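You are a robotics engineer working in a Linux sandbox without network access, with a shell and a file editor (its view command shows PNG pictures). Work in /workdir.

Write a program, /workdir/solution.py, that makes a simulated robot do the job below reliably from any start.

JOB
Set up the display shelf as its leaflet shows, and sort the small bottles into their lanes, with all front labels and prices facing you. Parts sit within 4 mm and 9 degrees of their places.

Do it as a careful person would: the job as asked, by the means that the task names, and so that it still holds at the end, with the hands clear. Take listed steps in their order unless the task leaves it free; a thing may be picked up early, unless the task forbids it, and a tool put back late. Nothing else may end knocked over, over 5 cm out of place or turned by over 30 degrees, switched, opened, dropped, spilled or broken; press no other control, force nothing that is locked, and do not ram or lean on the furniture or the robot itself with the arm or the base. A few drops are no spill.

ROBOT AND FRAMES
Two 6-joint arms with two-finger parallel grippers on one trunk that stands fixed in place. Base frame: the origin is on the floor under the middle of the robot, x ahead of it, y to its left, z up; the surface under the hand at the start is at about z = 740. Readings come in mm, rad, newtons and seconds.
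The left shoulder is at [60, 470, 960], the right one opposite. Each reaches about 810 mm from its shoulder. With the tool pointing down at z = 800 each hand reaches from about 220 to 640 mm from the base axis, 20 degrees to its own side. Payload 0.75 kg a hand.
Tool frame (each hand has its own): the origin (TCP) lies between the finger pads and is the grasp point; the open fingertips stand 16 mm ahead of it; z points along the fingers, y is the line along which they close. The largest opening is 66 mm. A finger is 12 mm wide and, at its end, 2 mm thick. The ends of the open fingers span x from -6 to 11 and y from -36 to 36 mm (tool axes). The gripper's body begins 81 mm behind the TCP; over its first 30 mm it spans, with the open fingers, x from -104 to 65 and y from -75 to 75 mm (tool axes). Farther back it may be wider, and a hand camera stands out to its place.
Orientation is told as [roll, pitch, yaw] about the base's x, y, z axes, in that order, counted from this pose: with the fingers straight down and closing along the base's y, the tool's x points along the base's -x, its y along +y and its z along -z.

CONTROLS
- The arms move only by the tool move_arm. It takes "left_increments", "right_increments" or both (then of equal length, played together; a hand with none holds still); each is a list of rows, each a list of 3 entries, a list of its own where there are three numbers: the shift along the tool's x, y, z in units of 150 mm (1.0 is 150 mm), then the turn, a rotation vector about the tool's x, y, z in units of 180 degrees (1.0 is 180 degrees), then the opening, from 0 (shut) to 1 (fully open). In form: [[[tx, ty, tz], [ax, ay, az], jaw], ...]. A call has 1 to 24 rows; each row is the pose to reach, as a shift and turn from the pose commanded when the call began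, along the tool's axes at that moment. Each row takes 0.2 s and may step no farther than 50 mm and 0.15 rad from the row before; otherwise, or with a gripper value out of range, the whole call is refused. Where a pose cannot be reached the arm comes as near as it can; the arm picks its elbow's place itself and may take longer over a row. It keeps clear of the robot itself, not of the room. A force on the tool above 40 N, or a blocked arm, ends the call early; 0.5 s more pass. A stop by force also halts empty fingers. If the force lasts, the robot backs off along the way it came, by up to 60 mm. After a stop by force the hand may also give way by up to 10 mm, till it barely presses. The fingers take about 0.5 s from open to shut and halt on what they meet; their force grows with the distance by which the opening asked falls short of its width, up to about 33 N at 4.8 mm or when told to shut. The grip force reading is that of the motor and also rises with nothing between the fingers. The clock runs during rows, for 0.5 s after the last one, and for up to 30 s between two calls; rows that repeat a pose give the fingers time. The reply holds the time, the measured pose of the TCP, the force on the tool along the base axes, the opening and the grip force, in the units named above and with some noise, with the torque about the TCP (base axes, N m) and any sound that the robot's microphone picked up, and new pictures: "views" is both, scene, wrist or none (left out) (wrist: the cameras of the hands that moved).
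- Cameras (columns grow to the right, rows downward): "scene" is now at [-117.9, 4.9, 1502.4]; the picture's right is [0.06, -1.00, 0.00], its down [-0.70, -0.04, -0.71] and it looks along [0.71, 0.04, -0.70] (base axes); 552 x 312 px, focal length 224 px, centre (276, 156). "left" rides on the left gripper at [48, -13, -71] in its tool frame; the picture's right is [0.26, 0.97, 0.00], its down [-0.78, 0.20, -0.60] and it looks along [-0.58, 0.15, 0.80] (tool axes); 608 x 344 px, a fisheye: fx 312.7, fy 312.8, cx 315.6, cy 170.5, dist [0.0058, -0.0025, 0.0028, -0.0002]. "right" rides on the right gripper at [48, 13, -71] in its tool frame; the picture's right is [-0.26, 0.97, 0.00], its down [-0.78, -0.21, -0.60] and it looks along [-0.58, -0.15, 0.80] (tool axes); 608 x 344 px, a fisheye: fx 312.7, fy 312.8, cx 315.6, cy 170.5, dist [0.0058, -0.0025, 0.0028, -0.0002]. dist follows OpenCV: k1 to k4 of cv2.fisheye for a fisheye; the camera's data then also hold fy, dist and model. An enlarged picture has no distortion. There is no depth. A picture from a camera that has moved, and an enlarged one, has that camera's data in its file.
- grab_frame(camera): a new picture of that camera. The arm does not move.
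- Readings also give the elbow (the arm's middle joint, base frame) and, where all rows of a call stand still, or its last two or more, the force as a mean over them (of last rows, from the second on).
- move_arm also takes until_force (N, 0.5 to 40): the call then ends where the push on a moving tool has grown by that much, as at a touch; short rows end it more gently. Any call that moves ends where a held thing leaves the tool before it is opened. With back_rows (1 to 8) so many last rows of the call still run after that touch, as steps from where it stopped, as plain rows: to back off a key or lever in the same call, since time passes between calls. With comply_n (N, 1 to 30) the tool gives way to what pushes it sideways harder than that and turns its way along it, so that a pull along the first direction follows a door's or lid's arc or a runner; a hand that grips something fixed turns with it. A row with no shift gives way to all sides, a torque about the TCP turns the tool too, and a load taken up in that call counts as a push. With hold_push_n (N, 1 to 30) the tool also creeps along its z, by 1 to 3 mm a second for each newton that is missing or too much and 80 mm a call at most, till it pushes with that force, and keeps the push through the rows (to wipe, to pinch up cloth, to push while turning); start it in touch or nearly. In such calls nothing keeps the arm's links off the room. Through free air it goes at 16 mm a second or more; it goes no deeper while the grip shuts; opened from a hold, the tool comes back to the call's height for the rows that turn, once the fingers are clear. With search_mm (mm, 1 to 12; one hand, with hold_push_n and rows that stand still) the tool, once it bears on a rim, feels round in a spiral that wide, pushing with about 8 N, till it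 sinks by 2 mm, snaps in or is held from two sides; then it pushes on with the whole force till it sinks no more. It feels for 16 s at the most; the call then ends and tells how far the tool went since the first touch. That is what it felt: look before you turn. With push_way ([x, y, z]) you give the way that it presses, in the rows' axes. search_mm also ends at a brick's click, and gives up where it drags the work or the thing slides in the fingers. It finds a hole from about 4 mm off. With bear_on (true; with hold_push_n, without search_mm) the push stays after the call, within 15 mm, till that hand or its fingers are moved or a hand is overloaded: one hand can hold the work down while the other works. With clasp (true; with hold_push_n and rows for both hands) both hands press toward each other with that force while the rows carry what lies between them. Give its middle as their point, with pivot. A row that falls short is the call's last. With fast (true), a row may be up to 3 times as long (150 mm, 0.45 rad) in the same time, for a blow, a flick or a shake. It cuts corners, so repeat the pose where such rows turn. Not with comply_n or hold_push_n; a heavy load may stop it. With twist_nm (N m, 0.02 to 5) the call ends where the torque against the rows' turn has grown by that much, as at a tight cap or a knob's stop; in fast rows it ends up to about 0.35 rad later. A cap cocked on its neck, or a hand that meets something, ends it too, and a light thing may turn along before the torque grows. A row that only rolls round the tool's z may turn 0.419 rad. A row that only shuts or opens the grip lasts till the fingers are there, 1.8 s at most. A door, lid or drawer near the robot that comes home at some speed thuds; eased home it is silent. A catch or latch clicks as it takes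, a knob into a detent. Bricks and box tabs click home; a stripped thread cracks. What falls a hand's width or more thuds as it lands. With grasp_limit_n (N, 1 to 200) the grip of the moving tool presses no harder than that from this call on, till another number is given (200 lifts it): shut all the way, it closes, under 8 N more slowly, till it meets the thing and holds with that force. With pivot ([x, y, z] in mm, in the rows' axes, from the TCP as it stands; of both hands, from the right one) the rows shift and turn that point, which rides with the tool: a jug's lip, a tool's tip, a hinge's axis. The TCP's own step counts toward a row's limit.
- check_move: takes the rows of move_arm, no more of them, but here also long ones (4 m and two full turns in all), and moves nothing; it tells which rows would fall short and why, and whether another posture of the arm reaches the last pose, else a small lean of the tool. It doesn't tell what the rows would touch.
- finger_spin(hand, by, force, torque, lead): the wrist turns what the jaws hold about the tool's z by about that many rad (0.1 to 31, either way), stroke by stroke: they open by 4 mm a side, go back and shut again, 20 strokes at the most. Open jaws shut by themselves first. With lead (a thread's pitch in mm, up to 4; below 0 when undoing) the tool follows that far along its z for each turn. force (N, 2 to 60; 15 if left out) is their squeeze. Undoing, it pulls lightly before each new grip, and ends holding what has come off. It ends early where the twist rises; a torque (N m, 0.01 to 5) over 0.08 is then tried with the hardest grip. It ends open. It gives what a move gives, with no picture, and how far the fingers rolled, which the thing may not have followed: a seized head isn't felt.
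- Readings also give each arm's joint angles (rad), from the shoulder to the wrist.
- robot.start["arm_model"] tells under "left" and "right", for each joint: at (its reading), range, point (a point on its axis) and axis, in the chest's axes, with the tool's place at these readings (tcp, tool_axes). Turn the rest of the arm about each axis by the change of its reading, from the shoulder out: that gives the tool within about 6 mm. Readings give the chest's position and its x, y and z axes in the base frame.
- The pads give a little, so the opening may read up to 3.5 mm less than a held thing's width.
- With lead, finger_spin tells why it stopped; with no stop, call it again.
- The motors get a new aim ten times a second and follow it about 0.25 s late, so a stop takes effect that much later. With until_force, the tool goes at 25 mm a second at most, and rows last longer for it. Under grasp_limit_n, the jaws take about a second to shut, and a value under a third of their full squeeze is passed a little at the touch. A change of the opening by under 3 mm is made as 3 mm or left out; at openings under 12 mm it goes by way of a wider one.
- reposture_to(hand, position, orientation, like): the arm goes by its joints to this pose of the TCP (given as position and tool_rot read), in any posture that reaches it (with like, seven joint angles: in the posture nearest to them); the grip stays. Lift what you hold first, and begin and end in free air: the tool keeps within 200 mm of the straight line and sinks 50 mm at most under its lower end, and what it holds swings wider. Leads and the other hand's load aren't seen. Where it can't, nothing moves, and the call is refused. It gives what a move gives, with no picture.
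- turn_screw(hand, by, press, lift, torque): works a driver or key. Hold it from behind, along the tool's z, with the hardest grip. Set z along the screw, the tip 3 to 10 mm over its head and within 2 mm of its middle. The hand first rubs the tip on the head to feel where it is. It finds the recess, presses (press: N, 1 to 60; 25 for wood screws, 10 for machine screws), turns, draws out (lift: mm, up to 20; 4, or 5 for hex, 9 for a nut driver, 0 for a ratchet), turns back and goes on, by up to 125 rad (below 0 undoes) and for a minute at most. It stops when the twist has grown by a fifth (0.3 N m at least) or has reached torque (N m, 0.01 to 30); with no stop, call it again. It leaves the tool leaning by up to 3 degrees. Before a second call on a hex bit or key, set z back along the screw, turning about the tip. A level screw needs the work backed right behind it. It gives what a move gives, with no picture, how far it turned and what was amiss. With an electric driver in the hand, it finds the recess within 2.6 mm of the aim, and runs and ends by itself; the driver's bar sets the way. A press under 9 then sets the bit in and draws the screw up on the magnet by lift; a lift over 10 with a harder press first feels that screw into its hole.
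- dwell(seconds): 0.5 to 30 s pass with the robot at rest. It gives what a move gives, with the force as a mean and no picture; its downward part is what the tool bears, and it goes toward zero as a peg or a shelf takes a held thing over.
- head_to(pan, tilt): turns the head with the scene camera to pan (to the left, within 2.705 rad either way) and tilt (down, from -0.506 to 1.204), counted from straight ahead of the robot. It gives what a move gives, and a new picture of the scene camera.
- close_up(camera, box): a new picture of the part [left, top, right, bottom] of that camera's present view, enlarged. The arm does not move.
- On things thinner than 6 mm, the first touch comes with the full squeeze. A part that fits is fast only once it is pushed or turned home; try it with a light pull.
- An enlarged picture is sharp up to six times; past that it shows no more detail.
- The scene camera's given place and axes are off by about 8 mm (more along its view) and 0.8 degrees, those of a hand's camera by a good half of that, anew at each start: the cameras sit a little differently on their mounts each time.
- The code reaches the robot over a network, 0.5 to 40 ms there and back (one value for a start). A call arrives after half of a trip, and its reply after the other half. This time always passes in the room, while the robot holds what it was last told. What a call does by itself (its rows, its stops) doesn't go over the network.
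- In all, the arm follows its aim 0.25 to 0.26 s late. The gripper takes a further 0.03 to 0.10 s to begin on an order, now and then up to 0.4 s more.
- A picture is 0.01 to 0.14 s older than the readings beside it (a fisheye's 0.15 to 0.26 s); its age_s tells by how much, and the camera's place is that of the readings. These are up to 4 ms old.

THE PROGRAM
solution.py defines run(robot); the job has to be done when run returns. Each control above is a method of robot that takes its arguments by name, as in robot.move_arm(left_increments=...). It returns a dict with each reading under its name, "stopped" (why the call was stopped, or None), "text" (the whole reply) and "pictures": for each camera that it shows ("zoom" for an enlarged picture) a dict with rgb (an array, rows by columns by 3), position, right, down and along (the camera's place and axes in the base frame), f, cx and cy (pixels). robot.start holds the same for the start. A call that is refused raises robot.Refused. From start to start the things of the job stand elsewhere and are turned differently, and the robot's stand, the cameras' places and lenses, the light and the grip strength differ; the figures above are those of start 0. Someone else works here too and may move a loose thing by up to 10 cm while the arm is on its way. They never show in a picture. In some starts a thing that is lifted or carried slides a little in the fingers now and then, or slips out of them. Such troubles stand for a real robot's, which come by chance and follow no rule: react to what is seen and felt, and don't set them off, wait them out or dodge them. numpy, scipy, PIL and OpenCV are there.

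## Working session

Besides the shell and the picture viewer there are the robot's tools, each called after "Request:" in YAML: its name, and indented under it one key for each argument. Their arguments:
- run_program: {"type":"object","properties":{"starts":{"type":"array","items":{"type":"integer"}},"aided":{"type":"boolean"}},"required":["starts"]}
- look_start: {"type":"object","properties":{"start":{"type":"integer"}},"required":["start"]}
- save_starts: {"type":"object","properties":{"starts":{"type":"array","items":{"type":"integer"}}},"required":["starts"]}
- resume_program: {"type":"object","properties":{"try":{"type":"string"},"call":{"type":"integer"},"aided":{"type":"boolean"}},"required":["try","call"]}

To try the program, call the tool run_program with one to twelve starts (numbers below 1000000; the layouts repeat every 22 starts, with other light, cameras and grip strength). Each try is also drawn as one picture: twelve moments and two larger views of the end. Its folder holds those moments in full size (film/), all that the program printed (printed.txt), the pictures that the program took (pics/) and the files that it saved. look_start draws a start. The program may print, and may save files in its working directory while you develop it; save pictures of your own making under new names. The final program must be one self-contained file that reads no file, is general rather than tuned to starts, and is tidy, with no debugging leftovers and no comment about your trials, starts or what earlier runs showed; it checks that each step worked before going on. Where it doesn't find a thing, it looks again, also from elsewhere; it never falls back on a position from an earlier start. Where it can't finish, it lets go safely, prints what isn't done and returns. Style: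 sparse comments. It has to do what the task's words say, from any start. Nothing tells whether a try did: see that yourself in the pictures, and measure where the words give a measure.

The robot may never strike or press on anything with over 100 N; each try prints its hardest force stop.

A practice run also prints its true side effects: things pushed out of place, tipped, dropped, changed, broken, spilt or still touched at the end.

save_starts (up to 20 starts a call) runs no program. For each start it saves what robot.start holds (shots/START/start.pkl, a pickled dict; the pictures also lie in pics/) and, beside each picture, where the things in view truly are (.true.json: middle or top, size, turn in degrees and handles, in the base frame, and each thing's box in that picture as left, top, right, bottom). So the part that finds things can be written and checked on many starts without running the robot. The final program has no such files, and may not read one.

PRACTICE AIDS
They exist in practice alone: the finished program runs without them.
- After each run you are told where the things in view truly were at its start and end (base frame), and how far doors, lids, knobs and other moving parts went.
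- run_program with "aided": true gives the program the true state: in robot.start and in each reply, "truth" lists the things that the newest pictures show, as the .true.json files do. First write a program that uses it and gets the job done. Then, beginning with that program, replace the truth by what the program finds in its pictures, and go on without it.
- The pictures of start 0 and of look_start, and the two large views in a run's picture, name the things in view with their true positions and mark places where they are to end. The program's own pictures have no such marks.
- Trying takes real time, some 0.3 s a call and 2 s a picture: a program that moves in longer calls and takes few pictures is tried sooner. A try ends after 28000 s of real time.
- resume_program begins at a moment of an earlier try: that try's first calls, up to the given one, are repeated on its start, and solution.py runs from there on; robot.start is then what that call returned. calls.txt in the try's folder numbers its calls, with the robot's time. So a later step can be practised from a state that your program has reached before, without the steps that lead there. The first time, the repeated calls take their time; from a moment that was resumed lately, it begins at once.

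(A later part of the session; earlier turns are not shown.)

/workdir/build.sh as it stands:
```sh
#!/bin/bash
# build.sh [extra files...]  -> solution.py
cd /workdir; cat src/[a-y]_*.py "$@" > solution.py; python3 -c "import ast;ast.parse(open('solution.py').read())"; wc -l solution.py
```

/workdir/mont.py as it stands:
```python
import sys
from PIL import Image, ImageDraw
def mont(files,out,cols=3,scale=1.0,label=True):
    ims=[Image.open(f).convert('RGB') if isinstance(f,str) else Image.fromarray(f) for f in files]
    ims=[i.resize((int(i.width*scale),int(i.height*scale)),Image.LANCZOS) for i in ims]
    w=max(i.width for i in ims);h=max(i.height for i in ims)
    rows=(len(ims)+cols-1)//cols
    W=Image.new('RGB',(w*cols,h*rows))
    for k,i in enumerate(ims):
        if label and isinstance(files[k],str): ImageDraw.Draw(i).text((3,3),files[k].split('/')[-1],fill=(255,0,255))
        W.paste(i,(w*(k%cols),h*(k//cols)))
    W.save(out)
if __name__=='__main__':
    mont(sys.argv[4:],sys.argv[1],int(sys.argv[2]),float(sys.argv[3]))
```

```bash
cd /workdir; cat src/d_kin.py
```

```text
# ---------------------------------------------------------------- arms

UPPER_ARM, FOREARM, TOOL, ELBOW_CRANK, LEAST_BEND = 305.9, 300.0, 199.7, 0.1958, 0.28
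FULL_OPENING = 66.0


def swung(heading, pitch):
    """A stack of rotations: about y by the pitch, then about z by the heading."""
    a, b, c, d = np.cos(heading), np.sin(heading), np.cos(pitch), np.sin(pitch)
    return np.array([[a * c, -b, a * d], [b * c, a, b * d], [-d, 0 * d, c]]).transpose(2, 0, 1)


class Chain:
    """One arm, from its shoulder: base turn, shoulder, elbow and a spherical wrist."""

    def __init__(self, model):
        self.sense = model["axis"][0][2]
        self.low, self.high = np.delete(model["range"], 2, axis=0).T + [[0.01], [-0.01]]
        self.low[2], self.low[4] = ELBOW_CRANK + LEAST_BEND, 0.15

    def forward(self, q):
        """The poses of the upper arm, the forearm and the tool, and each joint's screw."""
        upper = about("z", self.sense * q[0]) @ about("y", q[1] + ELBOW_CRANK)
        fore = upper @ pose(z=UPPER_ARM) @ about("y", q[2] - ELBOW_CRANK)
        wrist = fore @ pose(z=FOREARM) @ about("z", self.sense * q[3])
        tool = wrist @ about("y", q[4]) @ about("z", self.sense * q[5]) @ pose(z=TOOL)
        points = np.array([T[:3, 3] for T in (upper, upper, fore, wrist, wrist, wrist)])
        axes = np.array([(0, 0, self.sense), upper[:3, 1], upper[:3, 1],
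                         self.sense * fore[:3, 2], wrist[:3, 1], self.sense * tool[:3, 2]])
        return upper, fore, tool, np.c_[np.cross(points, axes), axes]

    def inverse(self, tools, least_bend=0.0):
        """Joint angles for a stack of poses, with the elbow up and the wrist bent down.

        Where the elbow would bend less than it may, the other joints make up for its stopping there.
        """
        x, y, z = (tools[:, :3, 3] - TOOL * tools[:, :3, 2]).T
        out, heading = np.hypot(x, y), np.arctan2(y, x)
        need = np.arccos(((out ** 2 + z ** 2 - UPPER_ARM ** 2 - FOREARM ** 2) / (2 * UPPER_ARM * FOREARM)).clip(-1, 1))
        bend = np.maximum(need, least_bend)
        upper = np.arctan2(out, z) - np.arctan2(FOREARM * np.sin(bend), UPPER_ARM + FOREARM * np.cos(bend))
        M = swung(heading, upper + bend).transpose(0, 2, 1) @ tools[:, :3, :3]
        return np.c_[self.sense * heading, upper - ELBOW_CRANK, need + ELBOW_CRANK,
                     self.sense * np.arctan2(M[:, 1, 2], M[:, 0, 2]), np.arccos(np.clip(M[:, 2, 2], -1, 1)),
                     self.sense * np.arctan2(M[:, 2, 1], -M[:, 2, 0])]


class JointErrors(Frame):
    """What each joint's true angle has over its reading: a zero error, and a give under the load."""

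    def nudge(self, step):
        self.local = self.local + step.reshape(2, 6)


class Hand(Frame):
    """A gripper's true pose: the read joints, their errors, and a small rest that changes as it moves."""
    REST = spread(0.5, 0.5, 0.5, 0.14, 0.14, 0.14)

    def __init__(self, belief, chain, shoulder):
        self.chain, self.q, self.load, self.signs = chain, np.zeros(6), np.zeros(6), np.ones(6)
        self.base = Frame(belief, shoulder, spread(5, 5, 3, 0.3, 0.3, 0.1))
        self.errors = JointErrors(belief, np.zeros((2, 6)), DEG * np.array([0.7, 0.7, 0.7, 2.2, 2.2, 2.2] + 6 * [0.15]))
        super().__init__(belief, np.eye(4), self.REST)

    @property
    def offsets(self):
        return self.errors.local[0] * self.signs + self.errors.local[1] * self.load

    @property
    def T(self):
        return self.base.T @ self.chain.forward(self.q + self.offsets)[2] @ self.local

    def jacobian(self):
        J = super().jacobian() + self.base.jacobian()
        screws = adjoint(self.base.T) @ self.chain.forward(self.q + self.offsets)[3].T
        J[:, self.errors.span] = np.c_[screws * self.signs, screws * self.load]
        return J

    def follow(self, q, load):
        kept = np.exp(-0.02 - 2 * np.abs(q - self.q).max())
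        self.q, self.load, self.local = q, load, between(np.eye(4), self.local, [kept])[0]
        self.belief.cov[self.span] *= kept
        self.belief.cov[:, self.span] *= kept
        self.loosen(self.REST * np.sqrt(1 - kept ** 2))


def camera_pose(picture):
    axes = np.array([picture["right"], picture["down"], picture["along"]]).T
    return pose(*picture["position"], turn=Rotation.from_matrix(axes).as_rotvec())


class Arm:
    """Moves a hand's true pose along straight lines, making up for the soft joints' sag and friction."""
    # For each joint, the command less the reading: a bias, by the way it last turned, and for a N m of load.
    LAG = np.array([[0, -14, -5, 0, -1, 0], [3, 12, 8, 3, 4, 3], [-7, -7, -7, -30, -55, -55]]).T / 1000
    LAG_SPREAD = np.array([6 * [5], 6 * [3], [4, 4, 4, 20, 35, 35]]).T / 1000
    JOINT_STEPS = np.array([0.1, 0.08, 0.08, 0.14, 0.14, 0.14])

    def __init__(self, robot, side, belief):
        start, model = robot.start, robot.start["arm_model"][side]
        self.robot, self.side, self.chain = robot, side, Chain(model)
        self.shoulder = pose(*np.add(model["point"][1], np.round(start["chest position"])))
        self.hand = Hand(belief, self.chain, self.shoulder)
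        self.held, self.picks, self.width, self.opening = None, [], np.inf, FULL_OPENING
        self.read(start)
        self.command = self.reading
        self.camera = Frame(belief, inv(self.reading) @ camera_pose(start["pictures"][side]),
                            spread(3, 3, 6, 0.35, 0.35, 0.35), self.hand, name=side)
        self.rest = pose(250, np.sign(self.shoulder[1, 3]) * 540, 1080) @ DOWN
        self.lag, self.lag_cov = self.LAG.copy(), np.array([np.diag(sigma ** 2) for sigma in self.LAG_SPREAD])
        self.way = np.zeros(6)

    def read(self, reply):
        turn = Rotation.from_euler("xyz", reply[self.side + "_tool_rot"]).as_rotvec()
        self.reading = pose(*reply[self.side + "_position"], turn=turn) @ DOWN
        if abs(reply[self.side + "_grip_width"] - self.width) > 0.05:
            self.width = reply[self.side + "_grip_width"]
            self.hand.shape = finger_shape(self.width)
        q = self.chain.inverse((inv(self.shoulder) @ self.reading)[None])[0]
        self.hand.follow(q, self.load(q))
        self.hand.signs[4] = np.copysign(1, reply[self.side + "_joint angles"][5])

    def load(self, q):
        """The held thing's torque on each joint, in N m."""
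        if self.held is None:
            return np.zeros(6)
        _, _, tool, screws = self.chain.forward(q)
        weight = np.array([0, 0, -0.00981 * self.held.kind.mass])
        middle = apply(tool @ self.held.local, (0, 0, 0.42 * self.held.shape.high[2]))
        return screws @ np.r_[weight, np.cross(middle, weight)]

    def bodies(self):
        upper, fore, _, _ = self.chain.forward(self.hand.q)
        return [(PALM, self.hand.T), (LINK, self.shoulder @ upper), (LINK, self.shoulder @ fore)]

    def solve(self, poses):
        """The joint readings for these true poses, and the least room that they leave to a joint's limit."""
        tools, offsets = inv(self.hand.base.T) @ poses @ inv(self.hand.local), self.hand.offsets
        q = self.chain.inverse(tools, LEAST_BEND + offsets[2]) - offsets
        return q, (np.minimum(q - self.chain.low, self.chain.high - q) * (1, 1, 0.4, 1, 1, 1)).min(1)

    def call(self, name, **arguments):
        try:
            reply = getattr(self.robot, name)(**arguments)
        except self.robot.Refused as refusal:
            raise Trouble(f"the {self.side} arm refused a move: {refusal}") from None
        self.read(reply)
        if reply["stopped"] or "out of reach" in reply["text"]:
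            self.command = self.holding(self.hand.q)
            if name == "move_arm":
                self.anchor()
            raise Trouble(f"the {self.side} arm stopped: {reply['stopped'] or 'out of reach'}")

    def send(self, commands, **options):
        rows, last = [], self.command
        for command in commands:
            distance, angle = apart(last, command)
            count = int(max(distance / 48, angle / 0.145)) + 1
            rows, last = rows + list(between(last, command, np.arange(1, count + 1) / count)), command
        for first in range(0, len(rows), 24):
            steps = inv(self.command) @ rows[first:first + 24]
            increments = [[(step[:3, 3] / 150).tolist(), (turn_of(step) / np.pi).tolist(), self.opening / FULL_OPENING]
                          for step in steps]
            self.call("move_arm", **{self.side + "_increments": increments}, **options)
            self.command = rows[first:first + 24][-1]

    def go(self, goal, pace=1.0, free=True):
        """One eased straight move, slow where a joint has to turn much. In free air it teaches the joints' lag."""
        start, before, shares = self.hand.T, self.hand.q, np.linspace(0, 1, 31)
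        distance, angle = apart(start, goal)
        turns = np.abs(np.diff(self.solve(between(start, goal, shares))[0], axis=0)) / self.JOINT_STEPS
        least = max(distance / 38, angle / 0.125, 0.001) / pace / len(turns)
        spans = np.cumsum(np.r_[0, np.maximum(turns.max(1).clip(0, 3), least)])
        span = spans[-1]
        if span > 19 and distance + 130 * angle > 30:
            self.go(between(start, goal, [0.5])[0], pace, free)
            return self.go(goal, pace, free)
        count = int(np.ceil(span + 3 if span > 3 else 2 * np.sqrt(3 * span))) + 1
        speeds = np.minimum(np.minimum(np.arange(count) + 0.7, np.arange(count)[::-1] + 0.1), 3)
        path, room = self.solve(between(start, goal, np.interp(np.cumsum(speeds) / speeds.sum(), spans / span, shares)))
        if room[-1] < -0.046:
            raise Trouble(f"the {self.side} arm cannot reach its aim")
        commands = []
        for q, step in zip(path, np.diff(path, axis=0, prepend=[before])):
            self.way = np.clip(self.way + step / 0.001, -1, 1)
            commands.append(self.holding(q))
        self.send(commands)
        if free and (self.hand.T - goal)[2, 3] > 15:
            raise Trouble(f"the {self.side} hand has landed on something")
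        if free:
            self.learn(path[-1].clip(self.chain.low, self.chain.high) - self.hand.q, np.abs(path[-1] - before).max())

    def holding(self, q):
        """The command under which the joints come to rest at these readings."""
        aim = q + self.lag[:, 0] + self.lag[:, 1] * self.way + self.lag[:, 2] * self.load(q)
        return self.shoulder @ self.chain.forward(np.clip(aim, self.chain.low, self.chain.high))[2]

    def learn(self, miss, travel):
        self.lag_cov += np.diag([0.0012 ** 2 + 0.003 ** 2 * min(travel, 1), 0.0003 ** 2, 0.0003 ** 2])
        row = np.c_[np.ones(6), self.way, self.load(self.hand.q)]
        cross = np.einsum("jab,jb->ja", self.lag_cov, row)
        gain = cross / ((cross * row).sum(1, keepdims=True) + 0.003 ** 2)
        self.lag += gain * np.clip(miss, -0.02, 0.02)[:, None]
        self.lag = self.lag.clip(self.LAG - 3 * self.LAG_SPREAD, self.LAG + 3 * self.LAG_SPREAD)
        self.lag_cov -= gain[:, :, None] * cross[:, None]

    def grip(self, opening, force=200):
        self.opening = float(opening)
        self.send([self.command], grasp_limit_n=force)

    def squeeze(self, kind, force=200):
        """Grips and tells whether a part is there. The fingers do not snap shut if it slips out."""
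        self.grip(max(kind.thickness - 6, 0), force)
        return self.opening + 0.8 < self.width < kind.thickness + 5

    def anchor(self):
        """Commands the present pose outright, so that the increments count from a known pose again."""
        aim = self.holding(self.hand.q)
        self.call("reposture_to", hand=self.side, position=aim[:3, 3].tolist(),
                  orientation=Rotation.from_matrix((aim @ DOWN)[:3, :3]).as_euler("xyz").tolist(),
                  like=np.insert(self.hand.q, 2, 0).tolist())
        self.command = aim
```

```bash
cd /workdir; ./build.sh; awk 'length>120' solution.py | wc -l; grep -n "dbg\|open(\|pickle\|truth" solution.py | head; python3 -m pyflakes solution.py 2>&1 | head
```

```text
2205 solution.py
0
python3.13: No module named pyflakes
```

Request:
run_program:
  starts: [334,330,337,342]

```text
start 334: the program ran to its end; ended at 1406 s after 1143 calls; force stops 0; side effects: none; picture: runs/058_start334/film.png
truly, at the start (base frame, mm): lane divider middle [359.0, 380.0, 775.0], turned -93.0 degrees; lane divider middle [393.0, 378.0, 775.0], turned -93.0 degrees; lane divider middle [427.0, 377.0, 775.0], turned -93.0 degrees; front guard middle [642.0, 86.0, 768.0], turned -84.0 degrees; toilet cleaner ticket middle [386.0, -265.0, 771.0], turned -75.0 degrees; bathroom cleaner ticket middle [315.0, -185.0, 771.0], turned -75.0 degrees; bleach ticket middle [340.0, -278.0, 771.0], turned -75.0 degrees; floor cleaner ticket middle [361.0, -173.0, 771.0], turned -75.0 degrees; small bleach bottle middle [537.0, 521.0, 837.0], turned 49.0 degrees; small toilet cleaner bottle middle [535.0, 435.0, 829.0], turned -83.0 degrees; small floor cleaner bottle middle [534.0, 345.0, 829.0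], turned 81.0 degrees; small bathroom cleaner bottle middle [615.0, 520.0, 829.0], turned -105.0 degrees; small toilet cleaner bottle middle [614.0, 431.0, 829.0], turned 104.0 degrees; small bleach bottle middle [612.0, 344.0, 837.0], turned -161.0 degrees; small bathroom cleaner bottle middle [540.0, -191.0, 829.0], turned 98.0 degrees; small floor cleaner bottle middle [543.0, -279.0, 829.0], turned -98.0 degrees
truly, at the end (base frame, mm): lane divider middle [496.0, -13.0, 783.0], turned 0.0 degrees; lane divider middle [496.0, 143.0, 783.0], turned -180.0 degrees; lane divider middle [495.0, 65.0, 783.0], turned -180.0 degrees; front guard middle [408.0, 66.0, 776.0], turned -90.0 degrees; toilet cleaner ticket middle [383.0, 182.0, 779.0], turned -90.0 degrees; bathroom cleaner ticket middle [383.0, 105.0, 779.0], turned -90.0 degrees; bleach ticket middle [383.0, 27.0, 779.0], turned -90.0 degrees; floor cleaner ticket middle [383.0, -52.0, 779.0], turned -90.0 degrees; small bleach bottle middle [496.0, 25.0, 849.0], turned -90.0 degrees; small toilet cleaner bottle middle [543.0, 182.0, 841.0], turned -87.0 degrees; small floor cleaner bottle middle [446.0, -50.0, 842.0], turned -89.0 degrees; small bathroom cleaner bottle middle [493.0, 104.0, 841.0], turned -90.0 degrees; small toilet cleaner bottle middle [495.0, 182.0, 841.0], turned -89.0 degrees; small bleach bottle middle [542.0, 27.0, 849.0], turned -90.0 degrees; small bathroom cleaner bottle middle [448.0, 105.0, 841.0], turned -91.0 degrees; small floor cleaner bottle middle [543.0, -52.0, 842.0], turned -89.0 degrees
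The display is set up.

start 330: the program ran to its end; ended at 1333 s after 1078 calls; force stops 0; side effects: none; picture: runs/058_start330/film.png
truly, at the start (base frame, mm): lane divider middle [298.0, 275.0, 775.0], turned -107.0 degrees; lane divider middle [330.0, 265.0, 775.0], turned -107.0 degrees; lane divider middle [363.0, 255.0, 775.0], turned -107.0 degrees; front guard middle [679.0, 77.0, 768.0], turned -88.0 degrees; toilet cleaner ticket middle [436.0, -293.0, 771.0], turned -96.0 degrees; bathroom cleaner ticket middle [399.0, -193.0, 771.0], turned -96.0 degrees; bleach ticket middle [389.0, -288.0, 771.0], turned -96.0 degrees; floor cleaner ticket middle [447.0, -198.0, 771.0], turned -96.0 degrees; small bleach bottle middle [573.0, 516.0, 837.0], turned 53.0 degrees; small toilet cleaner bottle middle [577.0, 429.0, 829.0], turned -79.0 degrees; small floor cleaner bottle middle [582.0, 340.0, 829.0], turned 85.0 degrees; small bathroom cleaner bottle middle [651.0, 520.0, 829.0], turned -101.0 degrees; small toilet cleaner bottle middle [656.0, 431.0, 829.0], turned 108.0 degrees; small bleach bottle middle [660.0, 344.0, 837.0], turned -157.0 degrees; small bathroom cleaner bottle middle [567.0, -182.0, 829.0], turned 95.0 degrees; small floor cleaner bottle middle [565.0, -270.0, 829.0], turned -101.0 degrees
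truly, at the end (base frame, mm): lane divider middle [544.0, 143.0, 783.0], turned -180.0 degrees; lane divider middle [545.0, 65.0, 783.0], turned -180.0 degrees; lane divider middle [546.0, -13.0, 783.0], turned 0.0 degrees; front guard middle [458.0, 65.0, 776.0], turned -90.0 degrees; toilet cleaner ticket middle [433.0, 182.0, 779.0], turned -90.0 degrees; bathroom cleaner ticket middle [433.0, 104.0, 779.0], turned -90.0 degrees; bleach ticket middle [433.0, 26.0, 779.0], turned -90.0 degrees; floor cleaner ticket middle [433.0, -51.0, 779.0], turned -90.0 degrees; small bleach bottle middle [592.0, 26.0, 849.0], turned -93.0 degrees; small toilet cleaner bottle middle [592.0, 183.0, 841.0], turned -87.0 degrees; small floor cleaner bottle middle [497.0, -51.0, 842.0], turned -88.0 degrees; small bathroom cleaner bottle middle [591.0, 104.0, 841.0], turned -90.0 degrees; small toilet cleaner bottle middle [544.0, 182.0, 841.0], turned -89.0 degrees; small bleach bottle middle [546.0, 26.0, 849.0], turned -90.0 degrees; small bathroom cleaner bottle middle [499.0, 104.0, 841.0], turned -90.0 degrees; small floor cleaner bottle middle [544.0, -51.0, 842.0], turned -88.0 degrees
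Trouble: the right arm stopped: stopped in row 6 (right hand): the held thing left the tool; the commanded pose is now the measured one.
The display is set up.

start 337: the program ran to its end; ended at 1335 s after 1114 calls; force stops 0; side effects: none; picture: runs/058_start337/film.png
truly, at the start (base frame, mm): lane divider middle [386.0, 389.0, 775.0], turned -96.0 degrees; lane divider middle [420.0, 385.0, 775.0], turned -96.0 degrees; lane divider middle [454.0, 381.0, 775.0], turned -96.0 degrees; front guard middle [641.0, 57.0, 768.0], turned -86.0 degrees; toilet cleaner ticket middle [358.0, -310.0, 771.0], turned -115.0 degrees; bathroom cleaner ticket middle [355.0, -203.0, 771.0], turned -115.0 degrees; bleach ticket middle [315.0, -290.0, 771.0], turned -115.0 degrees; floor cleaner ticket middle [398.0, -223.0, 771.0], turned -115.0 degrees; small bleach bottle middle [541.0, 516.0, 837.0], turned 56.0 degrees; small toilet cleaner bottle middle [550.0, 429.0, 829.0], turned -76.0 degrees; small floor cleaner bottle middle [559.0, 340.0, 829.0], turned 88.0 degrees; small bathroom cleaner bottle middle [619.0, 523.0, 829.0], turned -98.0 degrees; small toilet cleaner bottle middle [628.0, 435.0, 829.0], turned 111.0 degrees; small bleach bottle middle [636.0, 348.0, 837.0], turned -154.0 degrees; small bathroom cleaner bottle middle [539.0, -180.0, 829.0], turned 96.0 degrees; small floor cleaner bottle middle [539.0, -268.0, 829.0], turned -100.0 degrees
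truly, at the end (base frame, mm): lane divider middle [496.0, 143.0, 783.0], turned 180.0 degrees; lane divider middle [494.0, 65.0, 783.0], turned 180.0 degrees; lane divider middle [495.0, -13.0, 783.0], turned -180.0 degrees; front guard middle [408.0, 65.0, 776.0], turned -90.0 degrees; toilet cleaner ticket middle [383.0, 181.0, 779.0], turned -90.0 degrees; bathroom cleaner ticket middle [383.0, 105.0, 779.0], turned -90.0 degrees; bleach ticket middle [383.0, 26.0, 779.0], turned -90.0 degrees; floor cleaner ticket middle [383.0, -52.0, 779.0], turned -90.0 degrees; small bleach bottle middle [543.0, 26.0, 849.0], turned -89.0 degrees; small toilet cleaner bottle middle [540.0, 182.0, 841.0], turned -87.0 degrees; small floor cleaner bottle middle [446.0, -50.0, 842.0], turned -89.0 degrees; small bathroom cleaner bottle middle [542.0, 103.0, 841.0], turned -90.0 degrees; small toilet cleaner bottle middle [494.0, 182.0, 841.0], turned -89.0 degrees; small bleach bottle middle [496.0, 25.0, 849.0], turned -89.0 degrees; small bathroom cleaner bottle middle [447.0, 105.0, 841.0], turned -91.0 degrees; small floor cleaner bottle middle [543.0, -52.0, 842.0], turned -89.0 degrees
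The display is set up.

start 342: the program ran to its end; ended at 1293 s after 1080 calls; force stops 0; side effects: none; picture: runs/058_start342/film.png
truly, at the start (base frame, mm): lane divider middle [393.0, 374.0, 775.0], turned -90.0 degrees; lane divider middle [427.0, 374.0, 775.0], turned -90.0 degrees; lane divider middle [461.0, 374.0, 775.0], turned -90.0 degrees; front guard middle [682.0, 81.0, 768.0], turned -89.0 degrees; toilet cleaner ticket middle [385.0, -265.0, 771.0], turned -74.0 degrees; bathroom cleaner ticket middle [312.0, -186.0, 771.0], turned -74.0 degrees; bleach ticket middle [338.0, -278.0, 771.0], turned -74.0 degrees; floor cleaner ticket middle [359.0, -173.0, 771.0], turned -74.0 degrees; small bleach bottle middle [570.0, 502.0, 837.0], turned 58.0 degrees; small toilet cleaner bottle middle [583.0, 416.0, 829.0], turned -74.0 degrees; small floor cleaner bottle middle [596.0, 327.0, 829.0], turned 90.0 degrees; small bathroom cleaner bottle middle [648.0, 513.0, 829.0], turned -96.0 degrees; small toilet cleaner bottle middle [661.0, 425.0, 829.0], turned 113.0 degrees; small bleach bottle middle [673.0, 339.0, 837.0], turned -152.0 degrees; small bathroom cleaner bottle middle [585.0, -172.0, 829.0], turned 94.0 degrees; small floor cleaner bottle middle [582.0, -260.0, 829.0], turned -102.0 degrees
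truly, at the end (base frame, mm): lane divider middle [546.0, -13.0, 783.0], turned 0.0 degrees; lane divider middle [545.0, 143.0, 783.0], turned -180.0 degrees; lane divider middle [545.0, 66.0, 783.0], turned 0.0 degrees; front guard middle [458.0, 66.0, 776.0], turned -90.0 degrees; toilet cleaner ticket middle [433.0, 182.0, 779.0], turned -90.0 degrees; bathroom cleaner ticket middle [433.0, 105.0, 779.0], turned -90.0 degrees; bleach ticket middle [433.0, 27.0, 779.0], turned -90.0 degrees; floor cleaner ticket middle [433.0, -52.0, 779.0], turned -90.0 degrees; small bleach bottle middle [593.0, 27.0, 849.0], turned -91.0 degrees; small toilet cleaner bottle middle [592.0, 182.0, 841.0], turned -87.0 degrees; small floor cleaner bottle middle [497.0, -52.0, 842.0], turned -89.0 degrees; small bathroom cleaner bottle middle [593.0, 103.0, 841.0], turned -90.0 degrees; small toilet cleaner bottle middle [498.0, 181.0, 841.0], turned -90.0 degrees; small bleach bottle middle [546.0, 27.0, 849.0], turned -90.0 degrees; small bathroom cleaner bottle middle [498.0, 104.0, 841.0], turned -90.0 degrees; small floor cleaner bottle middle [593.0, -52.0, 842.0], turned -89.0 degrees
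The display is set up.
```

```bash
cd /workdir; cp solution.py final058.py; rm -rf src058; cp -r src src058; cat dev/ends.py; python3 dev/ends.py 058
```

```text
import sys,glob,os,shutil
from PIL import Image, ImageDraw
runs=sorted(sum([glob.glob(f'/workdir/runs/{p}*') for p in sys.argv[1:]],[]))
ims=[]
for r in runs:
    ids=sorted(int(os.path.basename(f).split('_')[0]) for f in glob.glob(r+'/pics/*_zoom.png'))
    os.makedirs(r+'/end',exist_ok=True)
    for i in ids[-4:]:
        for f in glob.glob(f'{r}/pics/{i:03d}_zoom.*'): shutil.copy(f,r+'/end')
    ids=sorted(int(os.path.basename(f).split('_')[0]) for f in glob.glob(r+'/end/*_zoom.png'))
    im=Image.open(f'{r}/end/{ids[-1]:03d}_zoom.png').convert('RGB')
    print(r,ids,im.size)
    w,h=im.size
    im=im.crop((w//2-h//2,0,w//2+h//2,h)).resize((520,520),Image.LANCZOS)
    ImageDraw.Draw(im).text((4,4),os.path.basename(r),fill=(255,0,0))
    ims.append(im)
M=Image.new('RGB',(520*3,520*((len(ims)+2)//3)))
for k,im in enumerate(ims): M.paste(im,(520*(k%3),520*(k//3)))
M.save('/workdir/m.png')
/workdir/runs/058_start330 [1127, 1131, 1132, 1137] (552, 312)
/workdir/runs/058_start334 [1193, 1197, 1198, 1203] (552, 312)
/workdir/runs/058_start337 [1163, 1167, 1168, 1174] (552, 312)
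/workdir/runs/058_start342 [1128, 1132, 1133, 1138] (552, 312)
```

View /workdir/m.png

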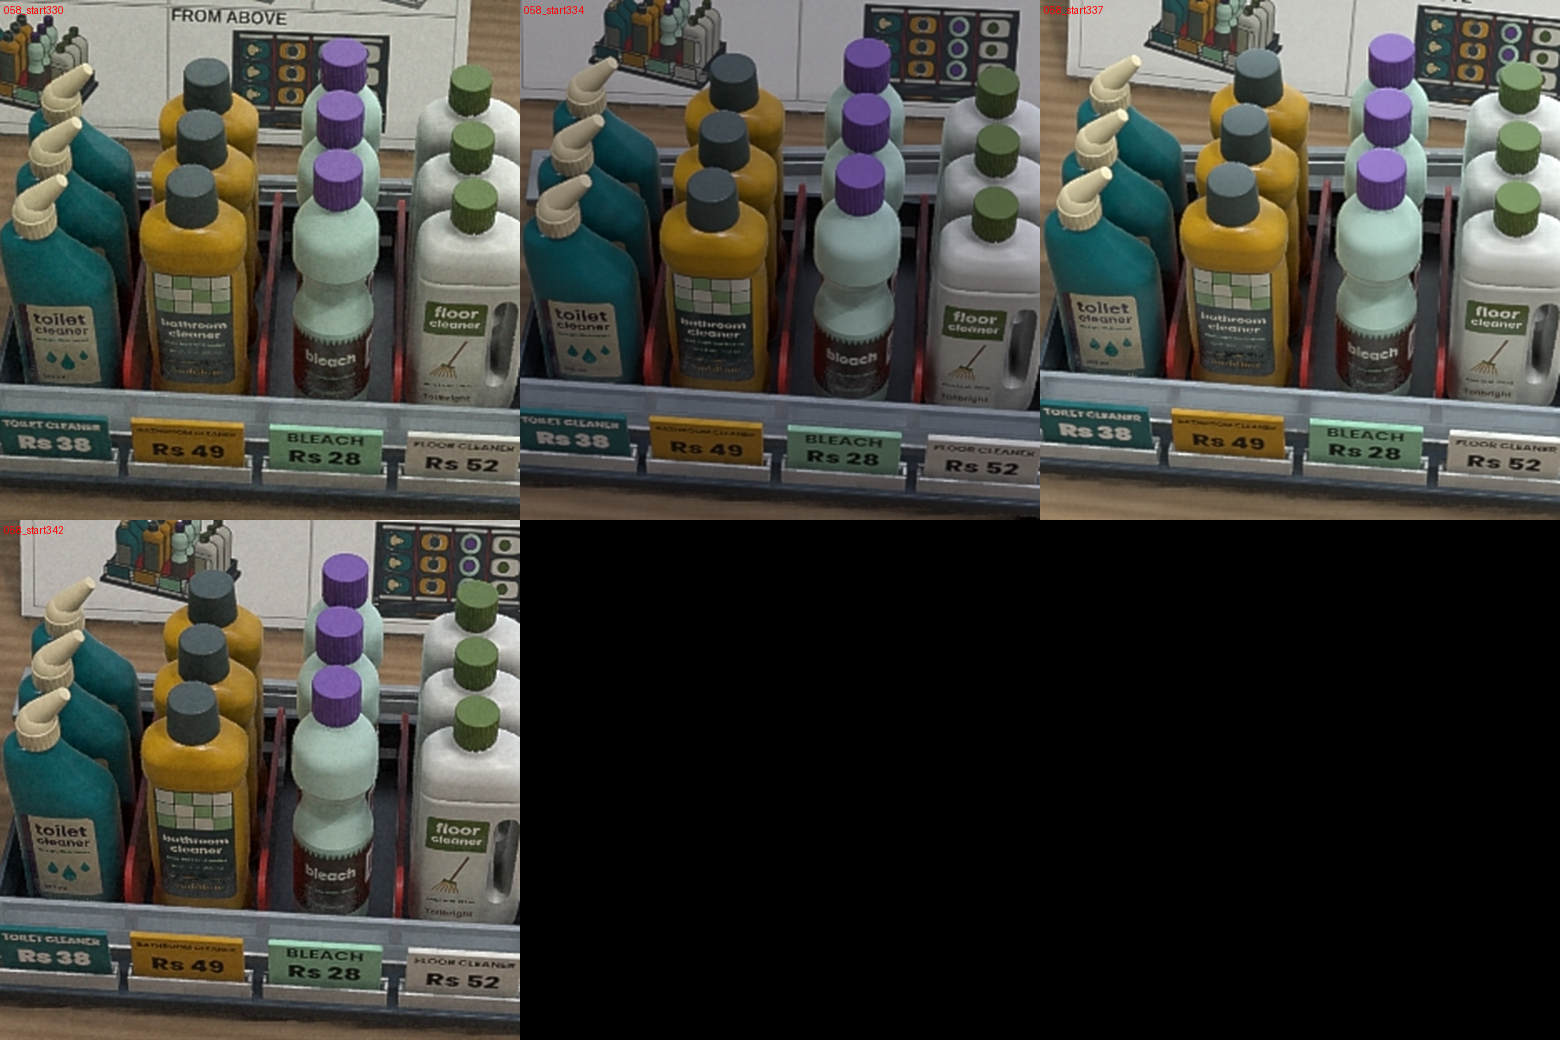

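Request:
run_program:
  starts: [345,348,331,339]

```text
start 345: the program ran to its end; ended at 1417 s after 1192 calls; force stops 0; side effects: none; picture: runs/059_start345/film.png
truly, at the start (base frame, mm): lane divider middle [379.0, 423.0, 775.0], turned -71.0 degrees; lane divider middle [411.0, 434.0, 775.0], turned -71.0 degrees; lane divider middle [443.0, 445.0, 775.0], turned -71.0 degrees; front guard middle [688.0, 143.0, 768.0], turned -85.0 degrees; toilet cleaner ticket middle [431.0, -232.0, 771.0], turned -99.0 degrees; bathroom cleaner ticket middle [399.0, -130.0, 771.0], turned -99.0 degrees; bleach ticket middle [384.0, -224.0, 771.0], turned -99.0 degrees; floor cleaner ticket middle [446.0, -137.0, 771.0], turned -99.0 degrees; small bleach bottle middle [579.0, 558.0, 837.0], turned 51.0 degrees; small toilet cleaner bottle middle [580.0, 471.0, 829.0], turned -81.0 degrees; small floor cleaner bottle middle [581.0, 382.0, 829.0], turned 83.0 degrees; small bathroom cleaner bottle middle [657.0, 559.0, 829.0], turned -103.0 degrees; small toilet cleaner bottle middle [659.0, 469.0, 829.0], turned 106.0 degrees; small bleach bottle middle [659.0, 383.0, 837.0], turned -159.0 degrees; small bathroom cleaner bottle middle [568.0, -123.0, 829.0], turned 96.0 degrees; small floor cleaner bottle middle [568.0, -210.0, 829.0], turned -100.0 degrees
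truly, at the end (base frame, mm): lane divider middle [544.0, 115.0, 783.0], turned 180.0 degrees; lane divider middle [545.0, 193.0, 783.0], turned -180.0 degrees; lane divider middle [544.0, 37.0, 783.0], turned 0.0 degrees; front guard middle [458.0, 115.0, 776.0], turned -90.0 degrees; toilet cleaner ticket middle [433.0, 231.0, 779.0], turned -90.0 degrees; bathroom cleaner ticket middle [433.0, 153.0, 779.0], turned -90.0 degrees; bleach ticket middle [433.0, 76.0, 779.0], turned -90.0 degrees; floor cleaner ticket middle [433.0, -2.0, 779.0], turned -90.0 degrees; small bleach bottle middle [544.0, 76.0, 849.0], turned -90.0 degrees; small toilet cleaner bottle middle [592.0, 231.0, 841.0], turned -88.0 degrees; small floor cleaner bottle middle [497.0, -2.0, 842.0], turned -89.0 degrees; small bathroom cleaner bottle middle [593.0, 153.0, 841.0], turned -90.0 degrees; small toilet cleaner bottle middle [544.0, 231.0, 841.0], turned -89.0 degrees; small bleach bottle middle [593.0, 76.0, 849.0], turned -90.0 degrees; small bathroom cleaner bottle middle [545.0, 154.0, 841.0], turned -90.0 degrees; small floor cleaner bottle middle [546.0, -2.0, 842.0], turned -89.0 degrees
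Trouble: the right arm stopped: stopped in row 8 (right hand): the held thing left the tool; the commanded pose is now the measured one.
Trouble: the right arm stopped: stopped in row 8 (right hand): the held thing left the tool; the commanded pose is now the measured one.
The display is set up.

start 348: the program ran to its end; ended at 302 s after 250 calls; force stops 0; side effects: none; picture: runs/059_start348/film.png
truly, at the start (base frame, mm): lane divider middle [405.0, 449.0, 775.0], turned -116.0 degrees; lane divider middle [436.0, 435.0, 775.0], turned -116.0 degrees; lane divider middle [466.0, 420.0, 775.0], turned -116.0 degrees; front guard middle [692.0, 133.0, 768.0], turned -87.0 degrees; toilet cleaner ticket middle [457.0, -238.0, 771.0], turned -79.0 degrees; bathroom cleaner ticket middle [392.0, -153.0, 771.0], turned -79.0 degrees; bleach ticket middle [410.0, -247.0, 771.0], turned -79.0 degrees; floor cleaner ticket middle [439.0, -144.0, 771.0], turned -79.0 degrees; small bleach bottle middle [605.0, 563.0, 837.0], turned 50.0 degrees; small toilet cleaner bottle middle [604.0, 477.0, 829.0], turned -82.0 degrees; small floor cleaner bottle middle [604.0, 387.0, 829.0], turned 82.0 degrees; small bathroom cleaner bottle middle [683.0, 563.0, 829.0], turned -104.0 degrees; small toilet cleaner bottle middle [683.0, 474.0, 829.0], turned 105.0 degrees; small bleach bottle middle [682.0, 387.0, 837.0], turned -160.0 degrees; small bathroom cleaner bottle middle [579.0, -134.0, 829.0], turned 101.0 degrees; small floor cleaner bottle middle [587.0, -221.0, 829.0], turned -95.0 degrees
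truly, at the end (base frame, mm): lane divider middle [546.0, 115.0, 783.0], turned 0.0 degrees; lane divider middle [493.0, 394.0, 746.0], turned -116.0 degrees; lane divider middle [545.0, 37.0, 783.0], turned 0.0 degrees; front guard middle [692.0, 133.0, 768.0], turned -87.0 degrees; toilet cleaner ticket middle [457.0, -238.0, 771.0], turned -79.0 degrees; bathroom cleaner ticket middle [392.0, -153.0, 771.0], turned -79.0 degrees; bleach ticket middle [410.0, -247.0, 771.0], turned -79.0 degrees; floor cleaner ticket middle [439.0, -144.0, 771.0], turned -79.0 degrees; small bleach bottle middle [605.0, 563.0, 837.0], turned 50.0 degrees; small toilet cleaner bottle middle [345.0, 223.0, 825.0], turned -145.0 degrees; small floor cleaner bottle middle [287.0, 164.0, 826.0], turned -59.0 degrees; small bathroom cleaner bottle middle [683.0, 563.0, 829.0], turned -104.0 degrees; small toilet cleaner bottle middle [683.0, 474.0, 829.0], turned 105.0 degrees; small bleach bottle middle [682.0, 387.0, 837.0], turned -160.0 degrees; small bathroom cleaner bottle middle [579.0, -134.0, 829.0], turned 101.0 degrees; small floor cleaner bottle middle [587.0, -221.0, 829.0], turned -95.0 degrees
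Trouble: the left arm stopped: stopped in row 6 (left hand): the held thing left the tool; the commanded pose is now the measured one.
Trouble: no divider can be brought right of lane 1.
Trouble: no divider can be brought right of lane 1.
Trouble: no divider can be brought right of lane 1.
Trouble: no divider can be brought right of lane 1.
Trouble: no divider can be brought right of lane 1.
Trouble: no divider can be brought right of lane 1.
Trouble: no divider can be brought right of lane 1.
Trouble: no divider can be brought right of lane 1.
Stopped: the divider does not get right of lane 1.
Not done: the divider right of lane 1, the front guard in its slot, the toilet cleaner ticket at lane 1, the bathroom cleaner ticket at lane 2, the bleach ticket at lane 3, the floor cleaner ticket at lane 4, the toilet cleaner in the back of lane 1, the toilet cleaner in the middle of lane 1, the toilet cleaner in the front of lane 1, the bathroom cleaner in the back of lane 2, the bathroom cleaner in the middle of lane 2, the bathroom cleaner in the front of lane 2, the bleach in the back of lane 3, the bleach in the middle of lane 3, the bleach in the front of lane 3, the floor cleaner in the back of lane 4, the floor cleaner in the middle of lane 4, the floor cleaner in the front of lane 4.

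start 331: the program ran to its end; ended at 1450 s after 1171 calls; force stops 0; side effects: none; picture: runs/059_start331/film.png
truly, at the start (base frame, mm): lane divider middle [267.0, 258.0, 775.0], turned -91.0 degrees; lane divider middle [301.0, 258.0, 775.0], turned -91.0 degrees; lane divider middle [335.0, 257.0, 775.0], turned -91.0 degrees; front guard middle [644.0, 61.0, 768.0], turned -94.0 degrees; toilet cleaner ticket middle [410.0, -286.0, 771.0], turned -104.0 degrees; bathroom cleaner ticket middle [386.0, -181.0, 771.0], turned -104.0 degrees; bleach ticket middle [363.0, -274.0, 771.0], turned -104.0 degrees; floor cleaner ticket middle [433.0, -193.0, 771.0], turned -104.0 degrees; small bleach bottle middle [524.0, 525.0, 837.0], turned 49.0 degrees; small toilet cleaner bottle middle [523.0, 438.0, 829.0], turned -83.0 degrees; small floor cleaner bottle middle [523.0, 348.0, 829.0], turned 81.0 degrees; small bathroom cleaner bottle middle [602.0, 524.0, 829.0], turned -105.0 degrees; small toilet cleaner bottle middle [602.0, 435.0, 829.0], turned 104.0 degrees; small bleach bottle middle [601.0, 348.0, 837.0], turned -161.0 degrees; small bathroom cleaner bottle middle [547.0, -196.0, 829.0], turned 97.0 degrees; small floor cleaner bottle middle [548.0, -283.0, 829.0], turned -99.0 degrees
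truly, at the end (base frame, mm): lane divider middle [495.0, -13.0, 783.0], turned 0.0 degrees; lane divider middle [496.0, 143.0, 783.0], turned 0.0 degrees; lane divider middle [494.0, 64.0, 783.0], turned 180.0 degrees; front guard middle [408.0, 65.0, 776.0], turned -90.0 degrees; toilet cleaner ticket middle [383.0, 181.0, 779.0], turned -90.0 degrees; bathroom cleaner ticket middle [383.0, 104.0, 779.0], turned -90.0 degrees; bleach ticket middle [383.0, 27.0, 779.0], turned -90.0 degrees; floor cleaner ticket middle [383.0, -51.0, 779.0], turned -90.0 degrees; small bleach bottle middle [542.0, 25.0, 849.0], turned -91.0 degrees; small toilet cleaner bottle middle [542.0, 182.0, 841.0], turned -87.0 degrees; small floor cleaner bottle middle [447.0, -53.0, 842.0], turned -88.0 degrees; small bathroom cleaner bottle middle [493.0, 103.0, 841.0], turned -90.0 degrees; small toilet cleaner bottle middle [494.0, 181.0, 841.0], turned -89.0 degrees; small bleach bottle middle [494.0, 26.0, 849.0], turned -91.0 degrees; small bathroom cleaner bottle middle [448.0, 104.0, 841.0], turned -91.0 degrees; small floor cleaner bottle middle [544.0, -51.0, 842.0], turned -90.0 degrees
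The display is set up.

start 339: the program ran to its end; ended at 1236 s after 1031 calls; force stops 0; side effects: none; picture: runs/059_start339/film.png
truly, at the start (base frame, mm): lane divider middle [299.0, 365.0, 775.0], turned -77.0 degrees; lane divider middle [332.0, 373.0, 775.0], turned -77.0 degrees; lane divider middle [365.0, 381.0, 775.0], turned -77.0 degrees; front guard middle [652.0, 99.0, 768.0], turned -92.0 degrees; toilet cleaner ticket middle [435.0, -320.0, 771.0], turned -86.0 degrees; bathroom cleaner ticket middle [381.0, -227.0, 771.0], turned -86.0 degrees; bleach ticket middle [387.0, -323.0, 771.0], turned -86.0 degrees; floor cleaner ticket middle [429.0, -224.0, 771.0], turned -86.0 degrees; small bleach bottle middle [557.0, 515.0, 837.0], turned 52.0 degrees; small toilet cleaner bottle middle [559.0, 428.0, 829.0], turned -80.0 degrees; small floor cleaner bottle middle [562.0, 339.0, 829.0], turned 84.0 degrees; small bathroom cleaner bottle middle [635.0, 517.0, 829.0], turned -102.0 degrees; small toilet cleaner bottle middle [638.0, 428.0, 829.0], turned 107.0 degrees; small bleach bottle middle [640.0, 341.0, 837.0], turned -158.0 degrees; small bathroom cleaner bottle middle [553.0, -181.0, 829.0], turned 95.0 degrees; small floor cleaner bottle middle [551.0, -269.0, 829.0], turned -101.0 degrees
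truly, at the end (base frame, mm): lane divider middle [496.0, 143.0, 783.0], turned 0.0 degrees; lane divider middle [494.0, -13.0, 783.0], turned 0.0 degrees; lane divider middle [494.0, 65.0, 783.0], turned -180.0 degrees; front guard middle [408.0, 65.0, 776.0], turned -90.0 degrees; toilet cleaner ticket middle [383.0, 181.0, 779.0], turned -90.0 degrees; bathroom cleaner ticket middle [383.0, 104.0, 779.0], turned -90.0 degrees; bleach ticket middle [383.0, 27.0, 779.0], turned -90.0 degrees; floor cleaner ticket middle [383.0, -52.0, 779.0], turned -90.0 degrees; small bleach bottle middle [544.0, 27.0, 849.0], turned -88.0 degrees; small toilet cleaner bottle middle [543.0, 182.0, 841.0], turned -87.0 degrees; small floor cleaner bottle middle [447.0, -54.0, 842.0], turned -91.0 degrees; small bathroom cleaner bottle middle [543.0, 104.0, 841.0], turned -90.0 degrees; small toilet cleaner bottle middle [493.0, 182.0, 841.0], turned -88.0 degrees; small bleach bottle middle [495.0, 26.0, 849.0], turned -90.0 degrees; small bathroom cleaner bottle middle [446.0, 104.0, 841.0], turned -91.0 degrees; small floor cleaner bottle middle [543.0, -52.0, 842.0], turned -89.0 degrees
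The display is set up.
```

View /workdir/runs/059_start348/film.png

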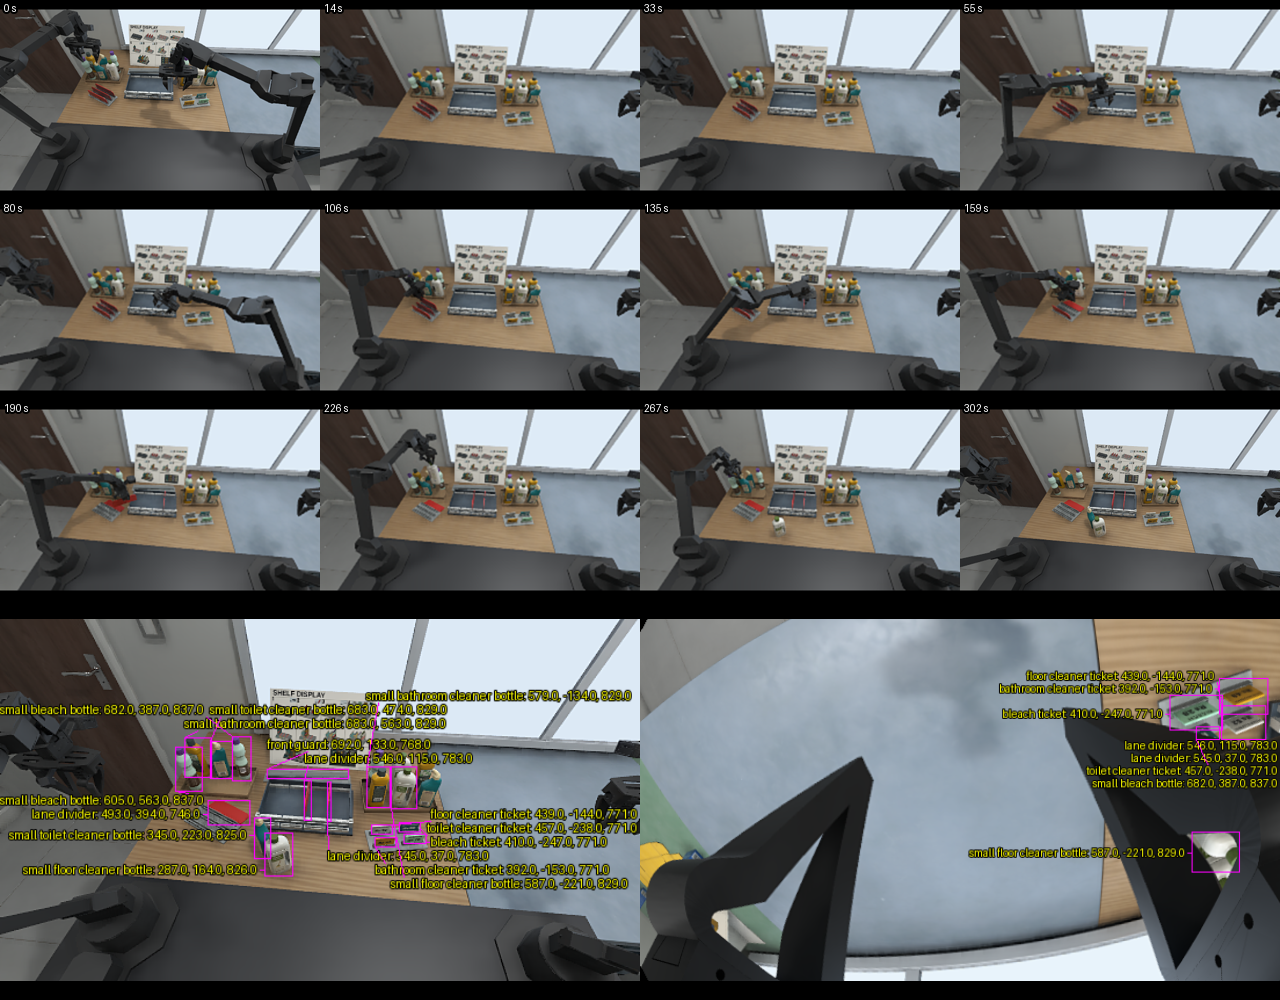

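```bash
cd /workdir; grep -n "left the tool" runs/059_start348/calls.txt | cut -c1-300; sed -n '150,175p' runs/059_start348/calls.txt | cut -c1-170; ls runs/059_start348/pics | grep png | sed -n '45,80p' | tr '\n' ' '
```

```text
150 198.5 s close_up
151 199.8 s move_arm
152 200.9 s move_arm
153 202.7 s move_arm
154 204.4 s move_arm
155 204.5 s close_up
156 204.8 s close_up
157 205.9 s move_arm
158 206.8 s move_arm
159 209.2 s move_arm
160 209.2 s close_up
161 209.5 s close_up
162 212.4 s move_arm
163 215.5 s move_arm
164 216.9 s move_arm
165 216.9 s close_up
166 217.2 s close_up
167 219.3 s move_arm
168 220.9 s move_arm
169 223.0 s move_arm
170 223.1 s close_up
171 223.3 s close_up
172 226.1 s move_arm
173 226.1 s close_up
174 226.4 s close_up
175 231.0 s move_arm
057_zoom.png 059_zoom.png 062_zoom.png 069_zoom.png 071_zoom.png 074_zoom.png 076_zoom.png 084_zoom.png 085_zoom.png 090_zoom.png 091_zoom.png 093_zoom.png 094_zoom.png 098_zoom.png 099_zoom.png 105_zoom.png 106_zoom.png 108_zoom.png 109_zoom.png 114_zoom.png 115_zoom.png 120_zoom.png 121_zoom.png 127_zoom.png 128_zoom.png 133_zoom.png 134_zoom.png 136_zoom.png 137_zoom.png 148_zoom.png 149_zoom.png 150_zoom.png 153_zoom.png 154_zoom.png 159_zoom.png 160_zoom.png 
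```

```bash
cd /workdir; cat dev/mont.py | head -30; sed -n '96,135p' runs/059_start348/calls.txt | tr '\n' ';'; cat runs/059_start348/printed.txt | head -3; python3 dev/mont.py 059_start348 104 150 both
```

```text
import sys,glob,os
from PIL import Image, ImageDraw
r=glob.glob('/workdir/runs/'+sys.argv[1]+'*')[0]; lo,hi=int(sys.argv[2]),int(sys.argv[3]); which=sys.argv[4] if len(sys.argv)>4 else 'both'
calls=[l.split() for l in open(r+'/calls.txt')]
cu=[(int(c[0]),float(c[1])) for c in calls if c[3]=='close_up']
ids=sorted(int(os.path.basename(f).split('_')[0]) for f in glob.glob(r+'/pics/*_zoom.png'))
ims=[]
for i,(c,t) in zip(ids,cu[-len(ids):]):
    if lo<=c<=hi:
        im=Image.open(f'{r}/pics/{i:03d}_zoom.png').convert('RGB'); hand=im.size[0]==608
        if which=='scene' and hand or which=='hand' and not hand: continue
        w,h=im.size; im=im.resize((390,390*h//w),Image.LANCZOS); ImageDraw.Draw(im).text((4,4),f'call {c} t {t} pic {i}',fill=(255,255,0)); ims.append(im)
H=max(im.size[1] for im in ims)
M=Image.new('RGB',(390*4,H*((len(ims)+3)//4)))
for k,im in enumerate(ims): M.paste(im,(390*(k%4),H*(k//4)))
M.save('/workdir/m.png'); print(len(ims))
96 130.6 s move_arm;97 130.7 s close_up;98 130.9 s close_up;99 132.0 s move_arm;100 132.9 s move_arm;101 135.1 s move_arm;102 135.1 s close_up;103 135.4 s close_up;104 138.3 s move_arm;105 142.9 s move_arm;106 146.4 s move_arm;107 147.7 s move_arm;108 147.8 s close_up;109 148.1 s close_up;110 150.5 s move_arm;111 151.4 s move_arm;112 153.5 s move_arm;113 153.6 s close_up;114 153.9 s close_up;115 155.8 s move_arm;116 155.8 s close_up;117 156.1 s close_up;118 158.6 s move_arm;119 159.4 s reposture_to;120 160.1 s move_arm;121 161.0 s move_arm;122 163.2 s move_arm;123 164.6 s move_arm;124 168.7 s move_arm;125 169.5 s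 reposture_to;126 169.5 s close_up;127 169.9 s close_up;128 170.8 s close_up;129 176.1 s move_arm;130 177.2 s move_arm;131 177.3 s close_up;132 177.6 s close_up;133 180.0 s move_arm;134 180.9 s move_arm;135 183.1 s move_arm;Trouble: the left arm stopped: stopped in row 6 (left hand): the held thing left the tool; the commanded pose is now the measured one.
Trouble: no divider can be brought right of lane 1.
Trouble: no divider can be brought right of lane 1.
21
```

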